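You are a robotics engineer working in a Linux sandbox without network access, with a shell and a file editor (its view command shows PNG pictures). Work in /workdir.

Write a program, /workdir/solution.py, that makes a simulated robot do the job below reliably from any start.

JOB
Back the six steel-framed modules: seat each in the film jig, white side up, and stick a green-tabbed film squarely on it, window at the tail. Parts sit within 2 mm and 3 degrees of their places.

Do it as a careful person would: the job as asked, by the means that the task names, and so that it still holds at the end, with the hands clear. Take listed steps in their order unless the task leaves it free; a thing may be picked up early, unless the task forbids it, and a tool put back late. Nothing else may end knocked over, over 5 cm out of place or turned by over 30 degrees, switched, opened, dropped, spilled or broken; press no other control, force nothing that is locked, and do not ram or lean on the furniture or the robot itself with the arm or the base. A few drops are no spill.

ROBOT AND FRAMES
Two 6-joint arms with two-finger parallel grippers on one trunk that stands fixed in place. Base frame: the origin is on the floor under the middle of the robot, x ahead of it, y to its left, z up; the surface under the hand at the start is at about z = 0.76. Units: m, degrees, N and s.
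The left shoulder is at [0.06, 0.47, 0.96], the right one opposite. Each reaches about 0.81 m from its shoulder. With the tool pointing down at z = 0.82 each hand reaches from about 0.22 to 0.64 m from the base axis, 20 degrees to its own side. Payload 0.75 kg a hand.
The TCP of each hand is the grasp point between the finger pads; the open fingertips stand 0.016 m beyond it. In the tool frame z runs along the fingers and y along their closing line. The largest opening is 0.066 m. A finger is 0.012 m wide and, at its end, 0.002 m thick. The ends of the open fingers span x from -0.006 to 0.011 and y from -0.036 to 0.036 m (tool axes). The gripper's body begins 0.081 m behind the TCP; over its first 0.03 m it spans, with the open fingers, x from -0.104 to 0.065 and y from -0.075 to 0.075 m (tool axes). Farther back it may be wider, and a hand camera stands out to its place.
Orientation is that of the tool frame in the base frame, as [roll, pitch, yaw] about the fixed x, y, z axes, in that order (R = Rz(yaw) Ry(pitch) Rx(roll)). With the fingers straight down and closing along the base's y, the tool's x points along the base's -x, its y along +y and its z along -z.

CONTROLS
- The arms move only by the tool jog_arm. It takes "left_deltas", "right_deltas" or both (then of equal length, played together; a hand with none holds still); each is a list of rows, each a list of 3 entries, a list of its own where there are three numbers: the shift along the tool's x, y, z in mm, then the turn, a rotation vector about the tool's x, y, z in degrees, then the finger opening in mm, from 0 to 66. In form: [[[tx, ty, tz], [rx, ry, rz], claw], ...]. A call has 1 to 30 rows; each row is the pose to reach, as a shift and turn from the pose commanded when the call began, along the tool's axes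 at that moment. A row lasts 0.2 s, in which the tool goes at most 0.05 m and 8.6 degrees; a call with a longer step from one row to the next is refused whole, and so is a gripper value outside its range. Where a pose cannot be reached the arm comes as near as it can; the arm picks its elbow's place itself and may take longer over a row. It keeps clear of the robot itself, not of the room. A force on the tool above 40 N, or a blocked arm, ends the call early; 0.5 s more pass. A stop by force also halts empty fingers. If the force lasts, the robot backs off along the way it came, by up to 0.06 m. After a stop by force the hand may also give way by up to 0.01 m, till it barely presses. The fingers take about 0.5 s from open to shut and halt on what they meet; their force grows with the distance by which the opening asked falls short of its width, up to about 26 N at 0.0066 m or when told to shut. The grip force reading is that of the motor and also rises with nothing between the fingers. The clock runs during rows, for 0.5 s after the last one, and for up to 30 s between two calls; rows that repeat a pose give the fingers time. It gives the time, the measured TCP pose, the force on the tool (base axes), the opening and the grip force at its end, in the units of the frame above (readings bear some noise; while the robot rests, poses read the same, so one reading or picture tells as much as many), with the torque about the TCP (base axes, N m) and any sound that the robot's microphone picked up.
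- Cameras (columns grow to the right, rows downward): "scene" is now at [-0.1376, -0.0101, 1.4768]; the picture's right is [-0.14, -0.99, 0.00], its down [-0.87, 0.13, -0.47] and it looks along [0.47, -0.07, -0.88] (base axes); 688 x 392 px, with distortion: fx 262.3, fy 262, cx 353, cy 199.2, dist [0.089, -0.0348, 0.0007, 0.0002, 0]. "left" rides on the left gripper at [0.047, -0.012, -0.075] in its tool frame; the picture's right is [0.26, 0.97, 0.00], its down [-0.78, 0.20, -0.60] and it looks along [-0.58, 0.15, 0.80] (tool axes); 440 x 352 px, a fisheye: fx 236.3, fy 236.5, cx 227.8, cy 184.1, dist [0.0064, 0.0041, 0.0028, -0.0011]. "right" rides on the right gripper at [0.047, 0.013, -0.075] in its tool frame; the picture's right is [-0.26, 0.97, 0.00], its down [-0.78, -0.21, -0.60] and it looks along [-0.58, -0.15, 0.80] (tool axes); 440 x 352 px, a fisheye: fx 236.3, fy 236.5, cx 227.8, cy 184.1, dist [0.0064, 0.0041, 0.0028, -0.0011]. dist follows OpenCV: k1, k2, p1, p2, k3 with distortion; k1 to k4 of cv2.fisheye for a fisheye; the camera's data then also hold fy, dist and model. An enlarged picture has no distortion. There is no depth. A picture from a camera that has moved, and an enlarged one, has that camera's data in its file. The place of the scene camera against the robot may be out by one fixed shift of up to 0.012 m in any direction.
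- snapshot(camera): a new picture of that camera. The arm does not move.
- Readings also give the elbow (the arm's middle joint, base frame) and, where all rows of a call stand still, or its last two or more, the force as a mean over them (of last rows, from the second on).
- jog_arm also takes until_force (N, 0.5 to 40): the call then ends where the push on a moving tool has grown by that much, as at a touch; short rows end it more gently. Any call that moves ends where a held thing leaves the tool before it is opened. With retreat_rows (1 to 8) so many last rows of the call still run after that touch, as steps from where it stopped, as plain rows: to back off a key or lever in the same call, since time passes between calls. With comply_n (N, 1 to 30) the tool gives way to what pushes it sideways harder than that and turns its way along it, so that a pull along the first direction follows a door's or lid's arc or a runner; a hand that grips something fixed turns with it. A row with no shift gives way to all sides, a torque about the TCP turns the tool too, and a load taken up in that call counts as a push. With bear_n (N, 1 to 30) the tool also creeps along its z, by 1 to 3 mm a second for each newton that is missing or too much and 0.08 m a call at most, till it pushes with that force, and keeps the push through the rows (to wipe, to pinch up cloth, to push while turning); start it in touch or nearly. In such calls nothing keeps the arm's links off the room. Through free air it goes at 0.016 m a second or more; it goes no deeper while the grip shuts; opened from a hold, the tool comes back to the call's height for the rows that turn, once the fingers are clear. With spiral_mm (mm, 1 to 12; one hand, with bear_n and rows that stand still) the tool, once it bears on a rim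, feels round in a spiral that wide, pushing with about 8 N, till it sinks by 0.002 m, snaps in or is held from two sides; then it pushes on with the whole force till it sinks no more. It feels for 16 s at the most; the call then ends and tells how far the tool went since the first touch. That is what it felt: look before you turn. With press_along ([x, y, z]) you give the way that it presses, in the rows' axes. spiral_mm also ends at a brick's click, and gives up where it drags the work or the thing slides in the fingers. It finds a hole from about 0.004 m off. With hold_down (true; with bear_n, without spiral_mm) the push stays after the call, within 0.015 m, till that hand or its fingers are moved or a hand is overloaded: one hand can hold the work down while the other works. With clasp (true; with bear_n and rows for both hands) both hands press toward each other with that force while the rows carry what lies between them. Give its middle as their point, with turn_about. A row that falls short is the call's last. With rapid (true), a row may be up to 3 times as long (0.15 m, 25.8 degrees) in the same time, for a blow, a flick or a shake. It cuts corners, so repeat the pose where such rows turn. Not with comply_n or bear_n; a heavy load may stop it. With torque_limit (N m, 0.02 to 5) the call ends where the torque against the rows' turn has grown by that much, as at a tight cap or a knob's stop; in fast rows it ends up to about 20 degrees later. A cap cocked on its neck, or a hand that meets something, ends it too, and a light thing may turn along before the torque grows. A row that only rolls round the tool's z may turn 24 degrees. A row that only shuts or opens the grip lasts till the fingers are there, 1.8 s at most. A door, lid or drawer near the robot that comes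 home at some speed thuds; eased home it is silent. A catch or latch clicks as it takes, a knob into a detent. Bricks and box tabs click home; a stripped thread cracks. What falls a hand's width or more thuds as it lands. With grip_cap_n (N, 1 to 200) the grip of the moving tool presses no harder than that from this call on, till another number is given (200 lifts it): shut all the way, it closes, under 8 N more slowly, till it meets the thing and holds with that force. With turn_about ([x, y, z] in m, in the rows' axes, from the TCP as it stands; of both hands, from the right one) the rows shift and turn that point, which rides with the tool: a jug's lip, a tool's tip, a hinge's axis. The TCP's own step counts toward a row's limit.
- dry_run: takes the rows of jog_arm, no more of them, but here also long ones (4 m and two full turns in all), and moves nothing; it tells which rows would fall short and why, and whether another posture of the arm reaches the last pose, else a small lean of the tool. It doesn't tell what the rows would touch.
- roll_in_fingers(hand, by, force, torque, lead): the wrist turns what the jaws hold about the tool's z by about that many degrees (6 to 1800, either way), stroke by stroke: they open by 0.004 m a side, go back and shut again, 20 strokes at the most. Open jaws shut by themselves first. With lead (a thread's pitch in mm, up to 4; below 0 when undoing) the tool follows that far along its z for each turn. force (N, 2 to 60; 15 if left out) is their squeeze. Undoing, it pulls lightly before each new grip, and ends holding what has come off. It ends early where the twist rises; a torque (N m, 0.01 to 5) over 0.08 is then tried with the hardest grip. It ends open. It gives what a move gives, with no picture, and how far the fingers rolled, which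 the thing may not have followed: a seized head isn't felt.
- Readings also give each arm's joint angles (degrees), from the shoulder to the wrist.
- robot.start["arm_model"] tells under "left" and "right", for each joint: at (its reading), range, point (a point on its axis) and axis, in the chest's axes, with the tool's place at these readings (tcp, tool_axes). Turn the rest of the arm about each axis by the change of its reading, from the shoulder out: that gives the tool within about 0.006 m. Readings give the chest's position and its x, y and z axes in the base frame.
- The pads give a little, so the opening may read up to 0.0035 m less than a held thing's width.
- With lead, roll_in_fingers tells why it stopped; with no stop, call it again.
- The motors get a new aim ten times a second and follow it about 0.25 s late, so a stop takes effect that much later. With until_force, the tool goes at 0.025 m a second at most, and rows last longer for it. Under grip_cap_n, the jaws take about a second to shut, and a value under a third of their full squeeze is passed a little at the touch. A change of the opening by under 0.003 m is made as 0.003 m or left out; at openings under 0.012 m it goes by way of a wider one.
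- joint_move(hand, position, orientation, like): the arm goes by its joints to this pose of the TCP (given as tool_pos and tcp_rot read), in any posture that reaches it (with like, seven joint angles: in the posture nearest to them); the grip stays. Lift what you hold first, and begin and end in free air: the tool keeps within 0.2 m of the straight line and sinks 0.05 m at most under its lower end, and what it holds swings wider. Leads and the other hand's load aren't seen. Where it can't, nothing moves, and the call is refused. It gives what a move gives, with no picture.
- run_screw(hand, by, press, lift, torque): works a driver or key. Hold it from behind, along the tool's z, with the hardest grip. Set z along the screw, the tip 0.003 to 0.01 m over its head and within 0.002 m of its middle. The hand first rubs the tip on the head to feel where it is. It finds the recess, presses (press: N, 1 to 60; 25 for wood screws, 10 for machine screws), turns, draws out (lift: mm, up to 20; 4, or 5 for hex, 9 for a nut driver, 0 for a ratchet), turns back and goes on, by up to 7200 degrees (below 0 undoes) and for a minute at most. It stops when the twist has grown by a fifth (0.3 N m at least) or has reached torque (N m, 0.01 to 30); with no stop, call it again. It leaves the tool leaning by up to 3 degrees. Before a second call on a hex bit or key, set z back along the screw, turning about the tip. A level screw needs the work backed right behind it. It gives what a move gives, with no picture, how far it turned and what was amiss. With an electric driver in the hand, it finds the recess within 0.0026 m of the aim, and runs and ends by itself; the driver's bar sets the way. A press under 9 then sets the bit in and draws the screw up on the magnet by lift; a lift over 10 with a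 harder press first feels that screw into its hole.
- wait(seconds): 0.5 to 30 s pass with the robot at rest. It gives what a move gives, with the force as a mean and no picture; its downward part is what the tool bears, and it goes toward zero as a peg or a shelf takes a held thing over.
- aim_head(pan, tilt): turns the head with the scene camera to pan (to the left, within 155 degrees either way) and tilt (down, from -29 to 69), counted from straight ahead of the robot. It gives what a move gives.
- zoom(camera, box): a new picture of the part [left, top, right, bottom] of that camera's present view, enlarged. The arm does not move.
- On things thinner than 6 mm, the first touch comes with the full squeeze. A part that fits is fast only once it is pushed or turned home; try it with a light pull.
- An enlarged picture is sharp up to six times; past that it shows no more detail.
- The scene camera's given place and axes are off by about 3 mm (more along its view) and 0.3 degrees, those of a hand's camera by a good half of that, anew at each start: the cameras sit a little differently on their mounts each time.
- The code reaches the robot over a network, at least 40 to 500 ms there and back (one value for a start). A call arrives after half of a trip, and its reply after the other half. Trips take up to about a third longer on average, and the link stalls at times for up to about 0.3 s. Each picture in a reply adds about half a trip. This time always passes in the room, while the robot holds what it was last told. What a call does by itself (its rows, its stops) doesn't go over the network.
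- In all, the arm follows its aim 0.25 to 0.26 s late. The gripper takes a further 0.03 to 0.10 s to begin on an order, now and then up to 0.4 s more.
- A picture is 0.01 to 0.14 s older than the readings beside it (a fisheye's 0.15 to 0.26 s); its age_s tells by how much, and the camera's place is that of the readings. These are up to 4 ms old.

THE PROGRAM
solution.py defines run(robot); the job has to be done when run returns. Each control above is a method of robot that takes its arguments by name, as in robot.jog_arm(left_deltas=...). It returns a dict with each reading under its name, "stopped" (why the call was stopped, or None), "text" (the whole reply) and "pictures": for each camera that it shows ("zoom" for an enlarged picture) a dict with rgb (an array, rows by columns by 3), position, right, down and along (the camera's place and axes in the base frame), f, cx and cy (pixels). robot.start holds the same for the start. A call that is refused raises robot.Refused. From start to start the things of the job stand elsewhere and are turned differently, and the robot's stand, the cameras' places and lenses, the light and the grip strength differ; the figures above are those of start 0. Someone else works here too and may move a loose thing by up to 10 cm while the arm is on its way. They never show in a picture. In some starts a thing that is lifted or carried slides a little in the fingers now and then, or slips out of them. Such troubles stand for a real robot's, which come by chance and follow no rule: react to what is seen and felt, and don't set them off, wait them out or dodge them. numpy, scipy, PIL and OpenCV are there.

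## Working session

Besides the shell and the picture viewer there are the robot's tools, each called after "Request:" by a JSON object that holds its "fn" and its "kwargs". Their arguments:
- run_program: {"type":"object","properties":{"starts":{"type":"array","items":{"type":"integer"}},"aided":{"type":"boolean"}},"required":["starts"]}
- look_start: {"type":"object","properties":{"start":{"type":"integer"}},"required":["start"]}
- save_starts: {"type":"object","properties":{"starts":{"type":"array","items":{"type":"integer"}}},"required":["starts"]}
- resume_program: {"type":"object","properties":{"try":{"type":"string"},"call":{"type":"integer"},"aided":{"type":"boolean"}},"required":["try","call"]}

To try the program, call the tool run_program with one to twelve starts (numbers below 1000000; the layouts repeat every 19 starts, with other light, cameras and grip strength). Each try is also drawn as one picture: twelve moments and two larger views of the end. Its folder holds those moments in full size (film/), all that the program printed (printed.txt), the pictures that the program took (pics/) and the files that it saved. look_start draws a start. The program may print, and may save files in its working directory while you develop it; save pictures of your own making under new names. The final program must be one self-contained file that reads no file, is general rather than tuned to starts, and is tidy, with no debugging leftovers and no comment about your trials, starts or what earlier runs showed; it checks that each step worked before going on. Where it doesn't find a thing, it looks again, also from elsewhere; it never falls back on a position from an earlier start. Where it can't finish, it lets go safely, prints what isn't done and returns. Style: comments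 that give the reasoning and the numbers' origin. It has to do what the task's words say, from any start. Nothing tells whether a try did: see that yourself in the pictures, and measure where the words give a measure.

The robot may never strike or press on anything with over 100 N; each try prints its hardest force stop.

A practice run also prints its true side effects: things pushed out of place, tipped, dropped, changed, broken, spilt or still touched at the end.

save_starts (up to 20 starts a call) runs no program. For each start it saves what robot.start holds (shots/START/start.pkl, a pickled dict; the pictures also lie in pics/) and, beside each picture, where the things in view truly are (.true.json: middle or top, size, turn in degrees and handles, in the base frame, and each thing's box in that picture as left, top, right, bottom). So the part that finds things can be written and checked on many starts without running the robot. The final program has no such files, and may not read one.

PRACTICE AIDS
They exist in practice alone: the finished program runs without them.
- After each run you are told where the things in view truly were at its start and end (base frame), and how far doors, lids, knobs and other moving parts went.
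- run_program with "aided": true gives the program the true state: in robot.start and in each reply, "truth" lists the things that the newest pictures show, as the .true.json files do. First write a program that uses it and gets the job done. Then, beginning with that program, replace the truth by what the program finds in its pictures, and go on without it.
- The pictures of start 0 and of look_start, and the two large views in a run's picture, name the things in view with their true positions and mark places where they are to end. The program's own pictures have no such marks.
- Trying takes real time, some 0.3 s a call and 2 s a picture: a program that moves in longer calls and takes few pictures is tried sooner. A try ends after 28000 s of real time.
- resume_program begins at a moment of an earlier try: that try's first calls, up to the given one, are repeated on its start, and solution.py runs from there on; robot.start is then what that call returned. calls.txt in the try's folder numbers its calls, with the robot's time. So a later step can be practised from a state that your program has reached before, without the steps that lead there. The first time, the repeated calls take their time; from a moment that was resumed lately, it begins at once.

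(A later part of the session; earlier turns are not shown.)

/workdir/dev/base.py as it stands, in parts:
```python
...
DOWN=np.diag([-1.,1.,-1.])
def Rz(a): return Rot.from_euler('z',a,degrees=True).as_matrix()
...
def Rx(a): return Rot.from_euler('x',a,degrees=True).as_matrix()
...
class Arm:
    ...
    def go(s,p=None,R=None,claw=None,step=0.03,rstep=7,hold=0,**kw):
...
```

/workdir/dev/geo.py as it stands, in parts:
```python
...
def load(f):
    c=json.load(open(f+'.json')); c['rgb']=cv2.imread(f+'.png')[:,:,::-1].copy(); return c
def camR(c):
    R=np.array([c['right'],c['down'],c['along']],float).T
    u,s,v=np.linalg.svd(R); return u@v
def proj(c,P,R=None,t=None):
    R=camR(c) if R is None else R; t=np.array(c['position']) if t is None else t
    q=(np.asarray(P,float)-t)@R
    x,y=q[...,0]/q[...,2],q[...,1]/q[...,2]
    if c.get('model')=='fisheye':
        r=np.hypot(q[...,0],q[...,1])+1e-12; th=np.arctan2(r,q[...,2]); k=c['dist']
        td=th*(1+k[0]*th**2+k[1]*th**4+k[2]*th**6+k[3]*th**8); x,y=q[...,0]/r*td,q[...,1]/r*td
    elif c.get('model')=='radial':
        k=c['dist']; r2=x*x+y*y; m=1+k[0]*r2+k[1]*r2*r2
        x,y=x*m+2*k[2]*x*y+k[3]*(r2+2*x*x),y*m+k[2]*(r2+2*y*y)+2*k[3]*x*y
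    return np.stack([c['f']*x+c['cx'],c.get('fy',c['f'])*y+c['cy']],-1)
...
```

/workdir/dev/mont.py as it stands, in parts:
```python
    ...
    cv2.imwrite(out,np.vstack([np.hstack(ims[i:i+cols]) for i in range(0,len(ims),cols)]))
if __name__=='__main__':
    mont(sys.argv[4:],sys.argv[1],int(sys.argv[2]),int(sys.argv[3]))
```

View /workdir/v/a.png

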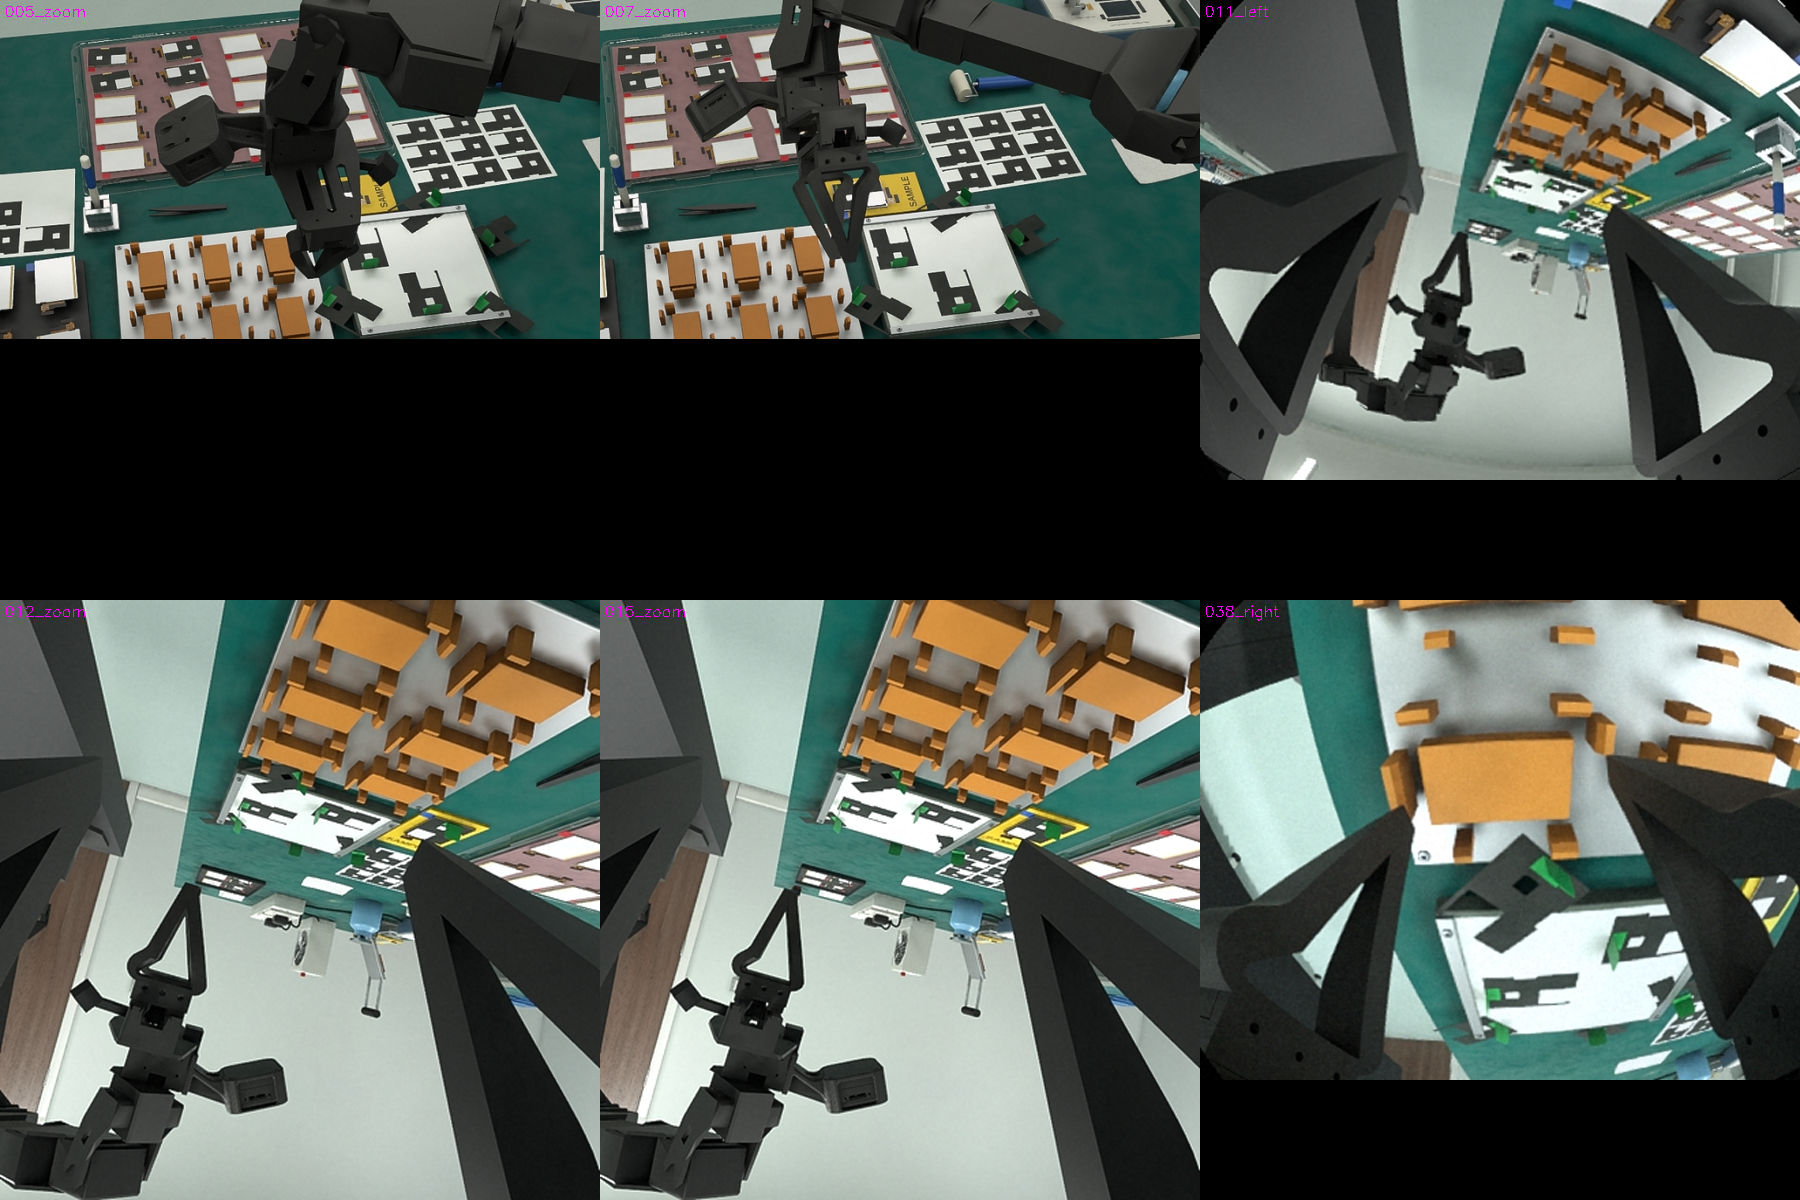

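View /workdir/v/b.png

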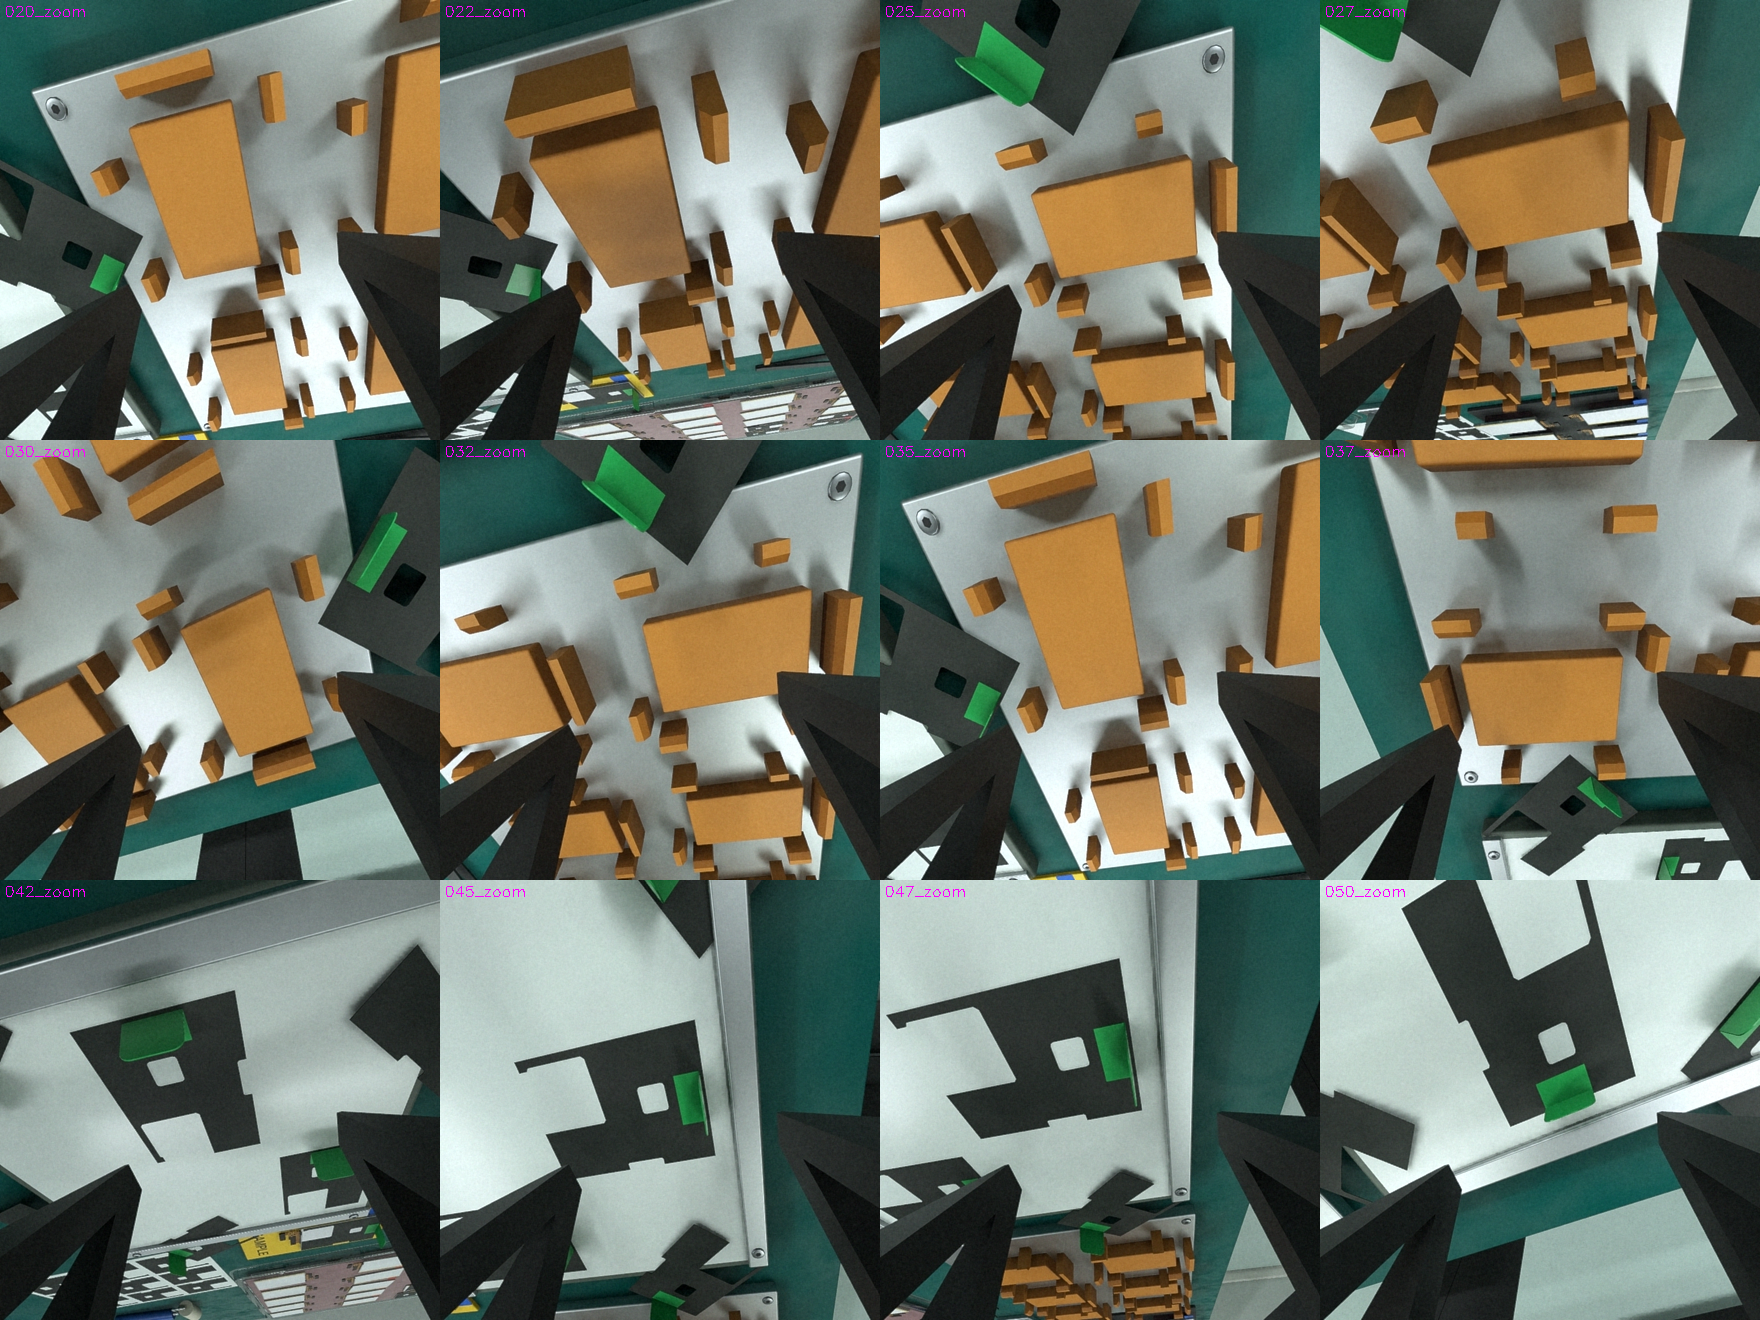

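```bash
cd /workdir; cat > dev/calib_jig.py <<'EOF'
import sys,pickle; sys.path.insert(0,'dev')
from geo import *
from scipy.spatial.transform import Rotation as Rot
from scipy.spatial import ConvexHull
from scipy.optimize import least_squares
from scipy.ndimage import map_coordinates,gaussian_filter
names='px py hp zt zc t tw dy dx a0 a1 b0 b1 c0 c1 e0 e1 f0 f1 g0 g1'.split()
p0=dict(px=30,py=18,hp=11,zt=7,zc=2,t=5.5,tw=2.5,dy=27.8,dx=37.7,a0=-34,a1=-22,b0=22,b1=34,c0=-21,c1=-13,e0=22,e1=34,f0=-14,f1=14,g0=13.7,g1=25.5)
def solids(p):
    out=[]
    prof=lambda d:[(d,-p['hp']),(d+p['t'],-p['hp']),(d+p['t'],p['zt']),(d+p['t']-p['tw'],p['zt']),(d,p['zc'])]
    out.append([(x,y,z) for x in(-p['px'],p['px']) for y,z in[(-p['py'],-p['hp']),(p['py'],-p['hp']),(p['py'],0),(-p['py'],0)]])
    for s,k in[(1,'a'),(1,'b'),(-1,'c'),(-1,'e')]:
        out.append([(x,s*y,z) for x in(p[k+'0'],p[k+'1']) for y,z in prof(p['dy'])])
    for s,k in[(-1,'f'),(1,'g')]:
        out.append([(s*x,y,z) for y in(p[k+'0'],p[k+'1']) for x,z in prof(p['dx'])])
    return [(np.array(o,float)+[i,j,0])/1000 for i in(-53,53) for j in(-88,0,88) for o in out]
def edges(n):
    m=n//2
    return [(i,(i+1)%m) for i in range(m)]+[(m+i,m+(i+1)%m) for i in range(m)]+[(i,m+i) for i in range(m)]
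S0=solids(p0); off=np.cumsum([0]+[len(s) for s in S0])
def orange(rgb):
    f=rgb.astype(np.float32); return np.clip((f[...,0]-f[...,2])/(f.sum(-1)+30)*3,0,1)
def samples(c,R,t,p,step=4):
    S=solids(p); H,W=c['rgb'].shape[:2]; out=[]
    eq=[ConvexHull(s).equations for s in S]
    for k,s in enumerate(S):
        if (((s-t)@R)[:,2]<0.02).any(): continue
        uv=proj(c,s,R,t)
        for a,b in edges(len(s)):
            L=np.linalg.norm(uv[a]-uv[b]); n=int((L-4)/step)
            if n<1 or L>3000: continue
            for w in (np.arange(n)+0.5)/n*(1-4/L)+2/L: out.append((off[k]+a,off[k]+b,w))
    o=np.array(out); V=np.vstack(S); A,B=V[o[:,0].astype(int)],V[o[:,1].astype(int)]
    P=A+(B-A)*o[:,2:]; uv=proj(c,P,R,t)
    ok=(uv[:,0]>8)&(uv[:,0]<W-8)&(uv[:,1]>8)&(uv[:,1]<H-8)
    o,P,A,B,uv=o[ok],P[ok],A[ok],B[ok],uv[ok]
    d=t-P; d/=np.linalg.norm(d,axis=1)[:,None]; vis=np.ones(len(P),bool)
    for e in eq:
        num=-(P@e[:,:3].T+e[:,3]+2e-5); den=d@e[:,:3].T
        with np.errstate(all='ignore'): s=num/den
        lo=np.where(den<0,s,0).max(1); hi=np.where(den>0,s,9).min(1)
        vis&=~(hi>np.maximum(lo,0))
    o,P,A,B,uv=o[vis],P[vis],A[vis],B[vis],uv[vis]
    tg=proj(c,P+(B-A)*1e-3,R,t)-uv; tg/=np.linalg.norm(tg,axis=1)[:,None]
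    return o,uv,np.stack([tg[:,1],-tg[:,0]],1)
def search(c,uv,n,rng,mode):
    s=np.arange(-rng,rng+0.01,0.5); q=uv[:,None]+n[:,None]*s[None,:,None]
    chans=[c['O']] if mode=='O' else c['G']
    g=0
    for ch in chans:
        v=map_coordinates(ch,[q[...,1],q[...,0]],order=1,mode='nearest'); g=g+(v[:,2:]-v[:,:-2])**2
    g=np.sqrt(g); s=s[1:-1]; i=np.clip((g*np.exp(-(s/rng)**2)).argmax(1),1,len(s)-2); r=np.arange(len(i))
    for _ in range(2): i=np.clip(i+np.where(g[r,i+1]>g[r,i],1,0)-np.where(g[r,i-1]>g[r,i],1,0),1,len(s)-2)
    a,b,cc=g[r,i-1],g[r,i],g[r,i+1]
    d=s[i]+0.5*np.clip(0.5*(a-cc)/(a-2*b+cc-1e-9),-1,1)
    dark=map_coordinates(c['D'],[uv[:,1],uv[:,0]],order=1)
    return d,(b>(0.06 if mode=='O' else 0.03))&(dark<0.1)
def upd(R,t,x): return Rot.from_rotvec(x[:3]).as_matrix()@R,t+x[3:]*0.1
def mask(c,R,t,p):
    m=np.zeros(c['rgb'].shape[:2],np.uint8)
    for s in solids(p):
        if (((s-t)@R)[:,2]<0.02).any(): continue
        cv2.fillConvexPoly(m,cv2.convexHull(np.round(proj(c,s,R,t)*8).astype(np.int32)),1,shift=3)
    return m
if __name__=='__main__':
  J=np.array([0.409,-0.051,0.780]); views=[]
  for f in ['004_start0/pics/%03d_zoom'%i for i in(20,22,25,27,30,32,35,37)]+['003_start0/pics/%03d_zoom'%i for i in(24,6)]:
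    c=load('runs/'+f); c['O']=gaussian_filter(orange(c['rgb']),0.8); c['G']=[gaussian_filter(c['rgb'][...,k]/255.,0.7) for k in range(3)]
    c['D']=cv2.dilate(cv2.erode((c['rgb'].max(-1)<62).astype(np.uint8),np.ones((9,9))),np.ones((15,15))).astype(float)
    R,t=camR(c),np.array(c['position'])-J
    Ob=cv2.resize(c['O'],None,fx=.25,fy=.25,interpolation=cv2.INTER_AREA); Db=cv2.resize(c['D'],None,fx=.25,fy=.25,interpolation=cv2.INTER_AREA)
    def cost(x):
        m=cv2.resize(mask(c,*upd(R,t,x),p0).astype(np.float32),None,fx=.25,fy=.25,interpolation=cv2.INTER_AREA)
        return (gaussian_filter((m-np.clip(Ob*1.5,0,1))*(1-Db),sg)).ravel()
    x=np.zeros(6)
    for sg in (8,4,2,1):
        for it in range(4):
            r=cost(x); Jc=np.stack([(cost(x+e*0.004)-cost(x-e*0.004))/0.008 for e in np.eye(6)],1)
            x=x-np.linalg.solve(Jc.T@Jc+np.eye(6)*sg*3,Jc.T@r)
    views.append([c,*upd(R,t,x),R,t])
  p=dict(p0)
  for it,(rng,free) in enumerate([(5,0),(4,1),(3,1),(2.5,1),(2,1),(2,1)]):
    obs=[]
    for c,R,t,_,_ in views:
        o,uv,n=samples(c,R,t,p); d,ok=search(c,uv,n,rng,'G'); obs.append((o[ok],(uv+n*d[:,None])[ok],n[ok]))
    def res(x):
        V=np.vstack(solids(dict(zip(names,x[:len(names)]*100)) if free else p)); out=[]
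        for k,((c,R,t,_,_),(o,q,n)) in enumerate(zip(views,obs)):
            A,B=V[o[:,0].astype(int)],V[o[:,1].astype(int)]
            out.append(((proj(c,A+(B-A)*o[:,2:],*upd(R,t,x[len(names)+6*k:][:6]))-q)*n).sum(1))
        return np.concatenate(out)
    x0=np.r_[[p[k]/100 for k in names],np.zeros(6*len(views))]
    s=least_squares(res,x0,loss='cauchy',f_scale=0.5,max_nfev=15)
    if free: p=dict(zip(names,s.x[:len(names)]*100))
    for k,v in enumerate(views): v[1],v[2]=upd(v[1],v[2],s.x[len(names)+6*k:][:6])
    print(it,len(s.fun),np.median(abs(s.fun)),{k:round(float(v),2) for k,v in p.items()})
  ims=[]
  for c,R,t,R0,t0 in views:
    print(np.round(Rot.from_matrix(R@R0.T).as_rotvec(degrees=True),2),np.round((t-t0)*1000,1))
    im=cv2.resize(c['rgb'][:,:,::-1],None,fx=2,fy=2,interpolation=cv2.INTER_CUBIC); o,uv,n=samples(c,R,t,p,2)
    for u in uv: cv2.circle(im,tuple(np.round(u*2+.5).astype(int)),0,(255,0,0),-1)
    ims.append(im)
  cv2.imwrite('v/a.png',np.hstack([ims[1],ims[3]]))
  pickle.dump((p,[(v[1],v[2]) for v in views]),open('dev/jig.pkl','wb'))
EOF
time python3 dev/calib_jig.py
```

```text
0 8985 0.5747005500983706 {'px': 30.0, 'py': 18.0, 'hp': 11.0, 'zt': 7.0, 'zc': 2.0, 't': 5.5, 'tw': 2.5, 'dy': 27.8, 'dx': 37.7, 'a0': -34.0, 'a1': -22.0, 'b0': 22.0, 'b1': 34.0, 'c0': -21.0, 'c1': -13.0, 'e0': 22.0, 'e1': 34.0, 'f0': -14.0, 'f1': 14.0, 'g0': 13.7, 'g1': 25.5}
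1 9027 0.17147303727789917 {'px': 29.85, 'py': 17.83, 'hp': 11.5, 'zt': 7.39, 'zc': 3.66, 't': 6.09, 'tw': 3.57, 'dy': 27.74, 'dx': 37.34, 'a0': -34.0, 'a1': -21.99, 'b0': 21.98, 'b1': 33.99, 'c0': -21.0, 'c1': -12.97, 'e0': 21.99, 'e1': 34.0, 'f0': -14.03, 'f1': 14.03, 'g0': 13.99, 'g1': 25.97}
2 9218 0.15699580349025366 {'px': 29.84, 'py': 17.82, 'hp': 11.54, 'zt': 7.38, 'zc': 3.7, 't': 6.09, 'tw': 3.58, 'dy': 27.75, 'dx': 37.34, 'a0': -34.0, 'a1': -21.99, 'b0': 22.0, 'b1': 33.97, 'c0': -21.0, 'c1': -12.97, 'e0': 22.0, 'e1': 34.0, 'f0': -14.03, 'f1': 14.03, 'g0': 14.0, 'g1': 25.97}
3 9196 0.1521081183328269 {'px': 29.84, 'py': 17.82, 'hp': 11.54, 'zt': 7.38, 'zc': 3.7, 't': 6.09, 'tw': 3.58, 'dy': 27.75, 'dx': 37.34, 'a0': -34.01, 'a1': -22.0, 'b0': 21.99, 'b1': 33.97, 'c0': -21.0, 'c1': -12.97, 'e0': 22.0, 'e1': 34.0, 'f0': -14.03, 'f1': 14.03, 'g0': 14.0, 'g1': 25.97}
4 9174 0.1495170412503347 {'px': 29.84, 'py': 17.82, 'hp': 11.55, 'zt': 7.38, 'zc': 3.7, 't': 6.09, 'tw': 3.58, 'dy': 27.75, 'dx': 37.34, 'a0': -34.0, 'a1': -22.0, 'b0': 21.99, 'b1': 33.98, 'c0': -21.01, 'c1': -12.97, 'e0': 22.0, 'e1': 34.0, 'f0': -14.03, 'f1': 14.03, 'g0': 14.0, 'g1': 25.97}
5 9172 0.147994529726271 {'px': 29.84, 'py': 17.82, 'hp': 11.55, 'zt': 7.38, 'zc': 3.7, 't': 6.09, 'tw': 3.58, 'dy': 27.75, 'dx': 37.34, 'a0': -34.0, 'a1': -22.0, 'b0': 21.99, 'b1': 33.98, 'c0': -21.01, 'c1': -12.97, 'e0': 22.0, 'e1': 34.0, 'f0': -14.03, 'f1': 14.03, 'g0': 14.0, 'g1': 25.97}
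[-0.39 -2.83  2.79] [-5.   5.3 -5.1]
[ 0.17 -1.69  3.76] [-6.7  8.2 -1.7]
[-0.   -2.88  2.89] [-4.3  6.5 -3.6]
[-0.99 -3.24  2.63] [-4.7  5.3 -3.4]
[ 0.13 -2.67  2.86] [-5.9  7.2 -0.9]
[-0.11 -2.9   2.85] [-4.3  6.5 -3.6]
[-0.42 -2.85  2.79] [-4.8  5.3 -5.4]
[ 0.01 -2.58  2.91] [-6.7  5.1 -2.6]
[-0.22 -3.02  2.42] [-5.3  4.9 -5.4]
[ 0.28  0.2  -0.06] [-2.9  1.4  1.5]
real	0m12.619s
user	0m19.922s
sys	0m0.264s
```

View /workdir/v/a.png

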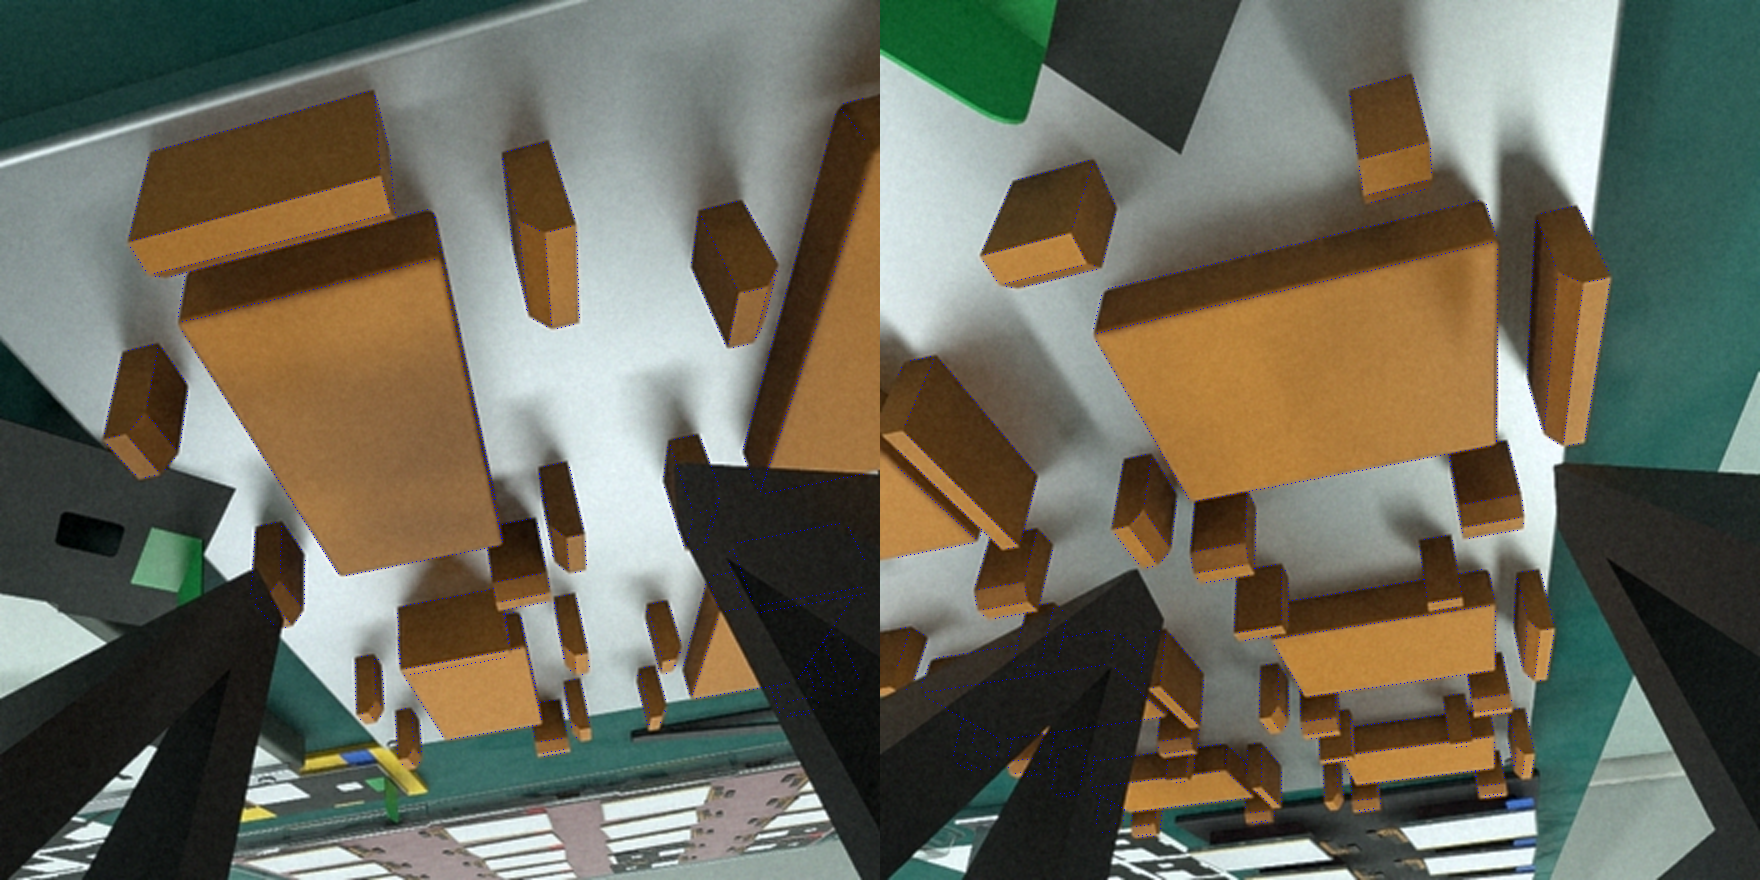

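```bash
cd /workdir; cat dev/base.py > solution.py; cat >> solution.py <<'EOF'
def run(robot):
    L=Arm(robot,'left'); R=Arm(robot,'right')
    D=[]
    def rec(A,tag): D.append((A.h,tag,A.p.copy(),A.R.copy(),{k:v for k,v in A.r.items() if k not in('pictures','truth')}))
    L.go([0.33,0.42,1.02],DOWN)
    for P,M in [([0.36,-0.138,0.85],DOWN),([0.45,-0.03,0.85],Rx(30)@Rz(-90)@DOWN)]:
        R.r=robot.joint_move(hand='right',position=P,orientation=list(Rot.from_matrix(M).as_euler('xyz',degrees=True))); R.p=np.array(P);R.R=M; rec(R,'jm')
        for k in range(3):
            R.r=robot.wait(seconds=1); rec(R,'wait')
        for ax in range(3):
            for s in [1]*7+[-1]*14+[1]*7:
                R.go(R.p+np.eye(3)[ax]*s*0.001); rec(R,'xyz'[ax])
        for s in [1]*5+[-1]*10+[1]*5:
            R.go(R=Rz(0.3*s)@R.R); rec(R,'yaw')
    pickle.dump(D,open('D.pkl','wb'))
    rows=[[[0,0,-400],[0,0,0],66]]
    r=robot.dry_run(right_deltas=rows); print(r)
    print(robot.dry_run(right_deltas=[[[0,0,400],[0,0,0],66]])['text'])
EOF
```

```text
(no output)
```

Request:
{"fn": "run_program", "kwargs": {"starts": [0], "aided": true}}

```text
start 0: the program ran to its end; ended at 221 s after 219 calls; force stops 0; side effects: none; picture: runs/005_start0/film.png
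truly, at the start (base frame, m): steel-framed module middle [0.344, 0.325, 0.779], turned -1.0 degrees; green-tabbed film middle [0.361, -0.214, 0.783], turned -136.0 degrees; steel-framed module middle [0.347, 0.241, 0.779], turned 0.0 degrees; green-tabbed film middle [0.374, -0.322, 0.784], turned 0.0 degrees; steel-framed module middle [0.351, 0.158, 0.779], turned 5.0 degrees; green-tabbed film middle [0.318, -0.408, 0.784], turned -146.0 degrees; steel-framed module middle [0.45, 0.342, 0.779], turned -177.0 degrees; green-tabbed film middle [0.462, -0.259, 0.784], turned 0.0 degrees; steel-framed module middle [0.453, 0.258, 0.779], turned 179.0 degrees; green-tabbed film middle [0.519, -0.352, 0.784], turned 118.0 degrees; steel-framed module middle [0.457, 0.174, 0.779], turned -178.0 degrees; green-tabbed film middle [0.463, -0.463, 0.777], turned -65.0 degrees; module holder middle [0.4, 0.25, 0.768], turned -88.0 degrees; gel pick-up stick middle [0.582, 0.105, 0.822], turned 90.0 degrees; tweezer leaf middle [0.582, -0.028, 0.767], turned to 5.0 degrees (shut 5.0, open 0.0); plastic tweezers middle [0.582, -0.022, 0.762], turned 90.0 degrees
truly, at the end (base frame, m): steel-framed module middle [0.344, 0.325, 0.779], turned -1.0 degrees; green-tabbed film middle [0.361, -0.214, 0.783], turned -136.0 degrees; steel-framed module middle [0.347, 0.241, 0.779], turned 0.0 degrees; green-tabbed film middle [0.374, -0.322, 0.784], turned 0.0 degrees; steel-framed module middle [0.351, 0.158, 0.779], turned 5.0 degrees; green-tabbed film middle [0.318, -0.408, 0.784], turned -146.0 degrees; steel-framed module middle [0.45, 0.342, 0.779], turned -177.0 degrees; green-tabbed film middle [0.462, -0.259, 0.784], turned 0.0 degrees; steel-framed module middle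 [0.453, 0.258, 0.779], turned 179.0 degrees; green-tabbed film middle [0.519, -0.352, 0.784], turned 118.0 degrees; steel-framed module middle [0.457, 0.174, 0.779], turned -178.0 degrees; green-tabbed film middle [0.463, -0.463, 0.777], turned -65.0 degrees; tweezer leaf middle [0.582, -0.028, 0.767], turned to 5.0 degrees (shut 5.0, open 0.0); plastic tweezers middle [0.582, -0.022, 0.762], turned 90.0 degrees; gel pick-up stick middle [0.582, 0.105, 0.822], turned 90.0 degrees; picker stand middle [0.582, 0.105, 0.777], turned 90.0 degrees
truly, parts that move: tweezer leaf turns from 5 (shut) to 0 (open) degrees: 5 at the start, 5 to 5 on the way, 5 at the end
.0, 'tilt': 0, 'foot_top_z': [0.777, 0.78]}, {'name': 'green-tabbed film', 'centre': [0.361, -0.214, 0.783], 'size': [0.073, 0.054, 0.019], 'yaw': -136.0, 'tilt': 5, 'foot_top_z': [0.77, 0.796]}, {'name': 'steel-framed module', 'centre': [0.347, 0.241, 0.779], 'size': [0.094, 0.067, 0.003], 'yaw': 0.0, 'tilt': 0, 'foot_top_z': [0.777, 0.78]}, {'name': 'green-tabbed film', 'centre': [0.374, -0.322, 0.784], 'size': [0.073, 0.054, 0.019], 'yaw': 0.0, 'tilt': 0, 'foot_top_z': [0.774, 0.793]}, {'name': 'steel-framed module', 'centre': [0.351, 0.158, 0.779], 'size': [0.094, 0.067, 0.003], 'yaw': 5.0, 'tilt': 0, 'foot_top_z': [0.777, 0.78]}, {'name': 'green-tabbed film', 'centre': [0.318, -0.408, 0.784], 'size': [0.073, 0.054, 0.019], 'yaw': -146.0, 'tilt': 0, 'foot_top_z': [0.775, 0.794]}, {'name': 'steel-framed module', 'centre': [0.45, 0.342, 0.779], 'size': [0.094, 0.067, 0.003], 'yaw': -177.0, 'tilt': 0, 'foot_top_z': [0.777, 0.78]}, {'name': 'green-tabbed film', 'centre': [0.462, -0.259, 0.784], 'size': [0.073, 0.054, 0.019], 'yaw': 0.0, 'tilt': 0, 'foot_top_z': [0.774, 0.793]}, {'name': 'steel-framed module',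 'centre': [0.453, 0.258, 0.779], 'size': [0.094, 0.067, 0.003], 'yaw': 179.0, 'tilt': 0, 'foot_top_z': [0.777, 0.78]}, {'name': 'green-tabbed film', 'centre': [0.519, -0.352, 0.784], 'size': [0.073, 0.054, 0.019], 'yaw': 118.0, 'tilt': 1, 'foot_top_z': [0.775, 0.794]}, {'name': 'steel-framed module', 'centre': [0.457, 0.174, 0.779], 'size': [0.094, 0.067, 0.003], 'yaw': -178.0, 'tilt': 0, 'foot_top_z': [0.777, 0.78]}, {'name': 'green-tabbed film', 'centre': [0.463, -0.463, 0.777], 'size': [0.073, 0.054, 0.019], 'yaw': -65.0, 'tilt': 10, 'foot_top_z': [0.76, 0.794]}, {'name': 'tweezer leaf', 'centre': [0.582, -0.028, 0.767], 'moves': 'turns', 'axis': [1.0, 0.0, 0.0], 'pivot': [0.582, -0.076, 0.763], 'now': 5.0, 'shut_open': [5.0, 0.0]}, {'name': 'plastic tweezers', 'centre': [0.582, -0.022, 0.762], 'size': [0.115, 0.011, 0.004], 'yaw': 90.0, 'tilt': 0, 'foot_top_z': [0.76, 0.764]}, {'name': 'gel pick-up stick', 'centre': [0.582, 0.105, 0.822], 'size': [0.012, 0.012, 0.108], 'yaw': 90.0, 'tilt': 0, 'foot_top_z': [0.768, 0.876]}, {'name': 'picker stand', 'centre': [0.582, 0.105, 0.777], 'size': [0.052, 0.052, 0.034], 'yaw': 90.0, 'tilt': 0, 'foot_top_z': [0.76, 0.794]}], 'pictures': {}}
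right hand would fall short: row 1 (row 1: joint 2 at its end (1 is at the shoulder); short by 0.236 m and 0.0 degrees; no clear posture reaches the last pose from here)
```

```bash
cd /workdir; python3 - <<'EOF'
import pickle,numpy as np
D=pickle.load(open('runs/005_start0/D.pkl','rb'))
for h,tag,p,R,r in D[:8]+D[108:113]: print(tag,np.round((np.array(r['right_tool_pos'])-p)*1000,1),r['right_tcp_rot'],r['right_force'],r['right_joint angles'])
try:
    import matplotlib; print('mpl')
except Exception as e: print(e)
from scipy.spatial.transform import Rotation as Rot
for seg in (D[:108],D[108:]):
  p0=seg[0][2];R0=seg[0][3]
  for t in ['x','y','z','yaw']:
    S=[d for d in seg if d[1]==t]
    print(t,'cmd',' '.join('%4.0f'%((d[2]-p0).sum()*1000) for d in S))
    for k in range(3): print('   ','xyz'[k],' '.join('%4.1f'%((d[4]['right_tool_pos'][k]-p0[k])*1000) for d in S))
    if t=='yaw':
      for k in range(3): print('  r','xyz'[k],' '.join('%4.1f'%((Rot.from_euler('xyz',d[4]['right_tcp_rot'],degrees=True)*Rot.from_matrix(R0).inv()).as_rotvec(degrees=True)[k]) for d in S))
EOF
```

```text
jm [-0.9 -0.6 -2. ] [-179.8, -0.3, -179.9] [1.2, 1.7, 3.3] [47.9, 27.0, 0.0, 93.5, 0.1, 59.9, 47.7]
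wait [-1.3 -0.7 -2.9] [-179.7, -0.3, -179.8] [1.3, 0.6, 3.2] [47.9, 27.1, 0.0, 93.6, 0.1, 59.7, 47.7]
wait [-1.5 -0.9 -3.3] [-179.7, -0.3, -179.8] [1.0, 1.6, 2.4] [47.9, 27.1, 0.0, 93.7, 0.1, 59.7, 47.7]
wait [-1.4 -1.2 -3.7] [-179.7, -0.4, -179.8] [-0.2, 0.1, 2.5] [47.9, 27.1, 0.0, 93.7, 0.1, 59.7, 47.7]
x [-2.5 -1.3 -3.9] [-179.6, -0.4, -179.8] [-1.9, -2.2, 1.4] [47.9, 27.1, 0.0, 93.7, 0.1, 59.7, 47.6]
x [-3.6 -1.5 -4.2] [-179.6, -0.4, -179.8] [-2.7, -2.3, 1.8] [47.9, 27.2, 0.0, 93.7, 0.1, 59.7, 47.5]
x [-3.7 -2.4 -5.2] [-179.5, -0.5, -179.8] [-2.9, -3.8, 2.2] [47.7, 27.3, 0.0, 93.7, 0.1, 59.7, 47.4]
x [-4.5 -2.7 -5.8] [-179.5, -0.6, -179.8] [-5.3, -5.7, 0.8] [47.7, 27.4, 0.0, 93.7, 0.1, 59.7, 47.3]
jm [-5.8 -4.2 -9.9] [-179.3, -28.8, 90.3] [-8.9, -7.2, 1.3] [41.3, 41.7, 0.0, 73.9, 29.5, 49.1, 114.2]
wait [ -4.5  -2.6 -10. ] [-179.0, -29.0, 89.8] [-8.7, -7.5, 1.8] [41.2, 42.1, 0.0, 73.1, 29.7, 49.4, 114.6]
wait [-4.3 -2.4 -9.9] [-179.0, -29.0, 89.8] [-8.9, -6.5, 0.5] [41.2, 42.2, 0.0, 73.0, 29.7, 49.4, 114.6]
wait [-4.1 -2.3 -9.8] [-179.0, -29.0, 89.8] [-8.2, -5.7, 0.3] [41.2, 42.2, 0.0, 73.0, 29.7, 49.4, 114.6]
x [-4.4 -3.2 -9.7] [-178.9, -29.0, 89.7] [-9.2, -6.7, 0.9] [41.1, 42.2, 0.0, 72.9, 29.7, 49.6, 114.6]
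No module named 'matplotlib'
x cmd    1    2    3    4    5    6    7    6    5    4    3    2    1    0   -1   -2   -3   -4   -5   -6   -7   -6   -5   -4   -3   -2   -1    0
    x -1.5 -1.6 -0.7 -0.5  0.7  1.7  2.4  2.5  2.6  2.5  2.3  2.0  0.9 -0.7 -1.2 -2.8 -3.7 -5.1 -6.0 -7.1 -8.2 -8.3 -8.3 -8.3 -8.1 -8.1 -5.9 -5.5
    y -1.3 -1.5 -2.4 -2.7 -3.4 -2.9 -3.0 -3.0 -3.0 -3.1 -2.8 -2.7 -2.0 -3.0 -3.1 -3.7 -3.5 -4.2 -4.0 -4.2 -3.1 -3.2 -3.2 -3.1 -3.1 -3.4 -4.1 -4.1
    z -3.9 -4.2 -5.2 -5.8 -6.5 -6.6 -5.8 -5.8 -5.8 -5.9 -6.0 -6.2 -6.7 -8.3 -8.7 -10.0 -10.6 -11.7 -12.1 -12.5 -12.2 -12.2 -12.2 -12.0 -11.8 -11.7 -11.4 -11.1
y cmd    1    2    3    4    5    6    7    6    5    4    3    2    1    0   -1   -2   -3   -4   -5   -6   -7   -6   -5   -4   -3   -2   -1    0
    x -4.2 -4.0 -3.2 -3.1 -2.6 -2.4 -2.1 -2.0 -2.2 -2.2 -2.2 -2.6 -2.0 -2.8 -3.1 -2.9 -3.4 -3.6 -4.1 -3.5 -4.3 -4.4 -4.3 -4.2 -4.1 -3.5 -3.6 -3.0
    y -2.6 -2.4 -1.5 -1.4  0.3  0.5  1.0  1.3  1.7  1.7  1.7  1.4  0.8 -0.2 -1.7 -2.5 -4.0 -4.3 -6.2 -6.9 -8.6 -8.6 -8.6 -8.5 -8.5 -7.7 -7.3 -5.3
    z -9.4 -9.1 -7.7 -7.6 -6.9 -5.9 -6.2 -6.3 -6.2 -6.2 -6.3 -6.7 -6.9 -8.2 -9.4 -9.4 -11.1 -11.3 -12.7 -12.7 -13.3 -13.2 -13.0 -12.8 -12.6 -11.5 -11.3 -9.7
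z cmd    1    2    3    4    5    6    7    6    5    4    3    2    1    0   -1   -2   -3   -4   -5   -6   -7   -6   -5   -4   -3   -2   -1    0
    x -3.2 -3.7 -4.0 -4.2 -4.3 -4.2 -4.2 -4.1 -3.6 -3.5 -3.2 -3.3 -2.7 -2.1 -2.0 -1.9 -1.3 -1.1 -1.1 -0.6 -0.6 -0.7 -0.9 -1.2 -1.6 -1.8 -2.2 -2.6
    y -4.9 -5.3 -5.6 -5.8 -6.0 -5.7 -5.7 -5.5 -5.3 -5.1 -4.8 -4.6 -3.9 -3.0 -2.8 -2.7 -2.1 -2.2 -1.9 -1.4 -1.8 -1.8 -1.7 -2.0 -2.4 -2.6 -3.0 -3.4
    z -9.5 -9.4 -9.1 -8.9 -8.4 -7.8 -7.5 -7.3 -7.1 -7.0 -6.9 -6.7 -6.5 -6.8 -6.9 -6.9 -6.9 -7.6 -8.3 -8.8 -9.3 -9.7 -10.0 -10.1 -10.1 -10.1 -10.1 -10.1
yaw cmd    0    0    0    0    0    0    0    0    0    0    0    0    0    0    0    0    0    0    0    0
    x -2.6 -3.1 -2.8 -3.0 -3.3 -3.0 -3.6 -3.5 -3.1 -3.5 -3.2 -2.8 -2.8 -3.0 -2.6 -2.6 -3.0 -3.0 -2.1 -2.3
    y -3.4 -4.0 -4.2 -4.0 -4.0 -3.6 -3.8 -3.7 -3.9 -3.1 -3.3 -3.4 -3.4 -3.2 -3.5 -3.4 -2.1 -2.1 -2.2 -2.1
    z -10.0 -10.0 -9.9 -9.8 -9.1 -9.1 -9.0 -8.9 -8.8 -8.7 -8.6 -8.6 -8.5 -8.4 -8.4 -8.4 -8.3 -8.4 -8.7 -8.7
  r x -0.8 -0.9 -1.0 -1.1 -1.1 -1.0 -1.1 -1.1 -1.2 -1.0 -1.0 -1.1 -1.1 -1.1 -1.2 -1.2 -0.8 -0.7 -0.8 -0.7
  r y  0.9  1.0  1.0  0.8  1.0  0.9  1.1  1.1  0.9  1.1  1.0  0.9  0.9  1.0  0.9  0.8  0.9  0.9  0.7  0.8
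  r z  0.2  0.5  0.5  0.7  1.3  1.4  1.1  1.1  0.5  0.0 -0.1 -0.6 -0.6 -0.8 -1.4 -1.4 -0.8 -0.8 -0.6 -0.1
x cmd    1    2    3    4    5    6    7    6    5    4    3    2    1    0   -1   -2   -3   -4   -5   -6   -7   -6   -5   -4   -3   -2   -1    0
    x -3.4 -2.7 -2.4 -0.9 -0.3  1.2  2.0  2.3  2.4  2.3  2.5  1.3 -0.4 -1.6 -2.3 -3.6 -5.4 -6.2 -8.0 -8.2 -9.8 -9.9 -9.8 -9.7 -9.8 -8.4 -8.1 -6.4
    y -3.2 -3.2 -3.1 -2.6 -2.6 -2.8 -2.2 -2.4 -2.4 -2.5 -2.5 -3.6 -3.3 -3.6 -3.8 -3.4 -4.4 -5.1 -4.5 -4.5 -5.4 -5.3 -5.3 -5.2 -4.9 -3.9 -3.8 -3.1
    z -9.7 -9.6 -10.3 -9.4 -10.1 -9.9 -9.4 -9.6 -9.6 -9.7 -9.8 -12.3 -14.1 -15.7 -16.7 -17.3 -20.2 -21.1 -22.2 -22.1 -21.4 -21.3 -21.0 -20.8 -20.0 -17.4 -17.1 -14.9
y cmd    1    2    3    4    5    6    7    6    5    4    3    2    1    0   -1   -2   -3   -4   -5   -6   -7   -6   -5   -4   -3   -2   -1    0
    x -5.5 -4.5 -2.9 -2.9 -2.1 -2.7 -2.1 -3.0 -2.9 -2.9 -3.0 -3.2 -3.4 -2.8 -3.5 -2.5 -3.6 -4.2 -3.8 -5.0 -5.2 -5.2 -5.1 -4.9 -4.4 -4.3 -4.3 -3.7
    y -3.1 -2.2 -1.3 -0.8  0.0  0.9  2.0  2.8  2.9  2.8  2.3  1.4 -0.1 -1.7 -2.2 -3.3 -4.6 -6.2 -7.3 -9.1 -9.7 -9.7 -9.7 -9.4 -9.0 -8.7 -7.4 -5.8
    z -14.3 -12.8 -10.6 -9.7 -9.3 -9.4 -9.5 -9.4 -9.3 -9.4 -9.9 -10.9 -12.3 -13.4 -14.5 -14.3 -16.7 -18.4 -18.8 -21.2 -21.4 -21.2 -20.9 -20.8 -19.8 -19.3 -18.3 -16.5
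z cmd    1    2    3    4    5    6    7    6    5    4    3    2    1    0   -1   -2   -3   -4   -5   -6   -7   -6   -5   -4   -3   -2   -1    0
    x -3.4 -3.7 -3.8 -4.1 -4.2 -4.7 -4.6 -4.5 -4.4 -4.3 -4.2 -3.9 -3.4 -2.9 -2.6 -2.5 -2.4 -2.0 -2.0 -1.5 -1.1 -1.2 -1.3 -1.3 -1.4 -1.6 -1.9 -2.1
    y -5.2 -5.2 -5.3 -5.3 -5.4 -5.9 -5.8 -5.5 -5.5 -5.4 -5.3 -5.2 -4.9 -4.3 -4.2 -4.0 -3.7 -3.3 -3.2 -3.0 -2.7 -2.7 -2.8 -2.9 -2.9 -3.0 -3.0 -3.1
    z -15.6 -15.4 -15.3 -15.2 -15.0 -14.9 -14.6 -14.1 -13.9 -13.6 -13.7 -13.5 -12.7 -12.6 -12.5 -12.5 -12.3 -12.2 -12.3 -12.3 -12.5 -12.7 -13.0 -13.2 -13.3 -13.4 -13.5 -13.6
yaw cmd    0    0    0    0    0    0    0    0    0    0    0    0    0    0    0    0    0    0    0    0
    x -2.2 -4.5 -5.0 -4.8 -5.0 -5.0 -4.1 -3.6 -2.7 -2.8 -1.5 -1.0 -1.2 -1.2 -1.4 -1.5 -2.0 -2.2 -2.9 -3.0
    y -3.2 -4.0 -3.7 -3.5 -3.7 -3.4 -2.5 -2.8 -3.3 -3.3 -2.5 -2.9 -3.5 -3.6 -3.8 -3.8 -3.3 -3.3 -4.2 -3.8
    z -13.6 -13.6 -13.3 -13.1 -12.8 -12.5 -11.7 -11.9 -12.1 -12.1 -12.5 -13.0 -14.2 -14.3 -14.6 -14.6 -14.2 -14.2 -14.5 -14.2
  r x -0.9 -1.2 -1.1 -1.1 -1.2 -1.1 -0.8 -0.9 -1.1 -1.1 -0.8 -0.8 -1.0 -1.0 -1.2 -1.2 -1.0 -1.0 -1.2 -1.1
  r y  0.8  1.3  1.2  1.2  1.2  1.1  1.0  1.0  1.0  1.1  0.9  0.8  0.9  1.2  1.2  1.2  1.0  1.1  1.1  0.9
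  r z  0.0  0.4  1.0  1.0  1.4  1.5  1.3  1.0  0.6  0.2 -0.2 -0.6 -0.6 -1.2 -1.4 -1.4 -0.9 -0.8 -0.6 -0.2
```

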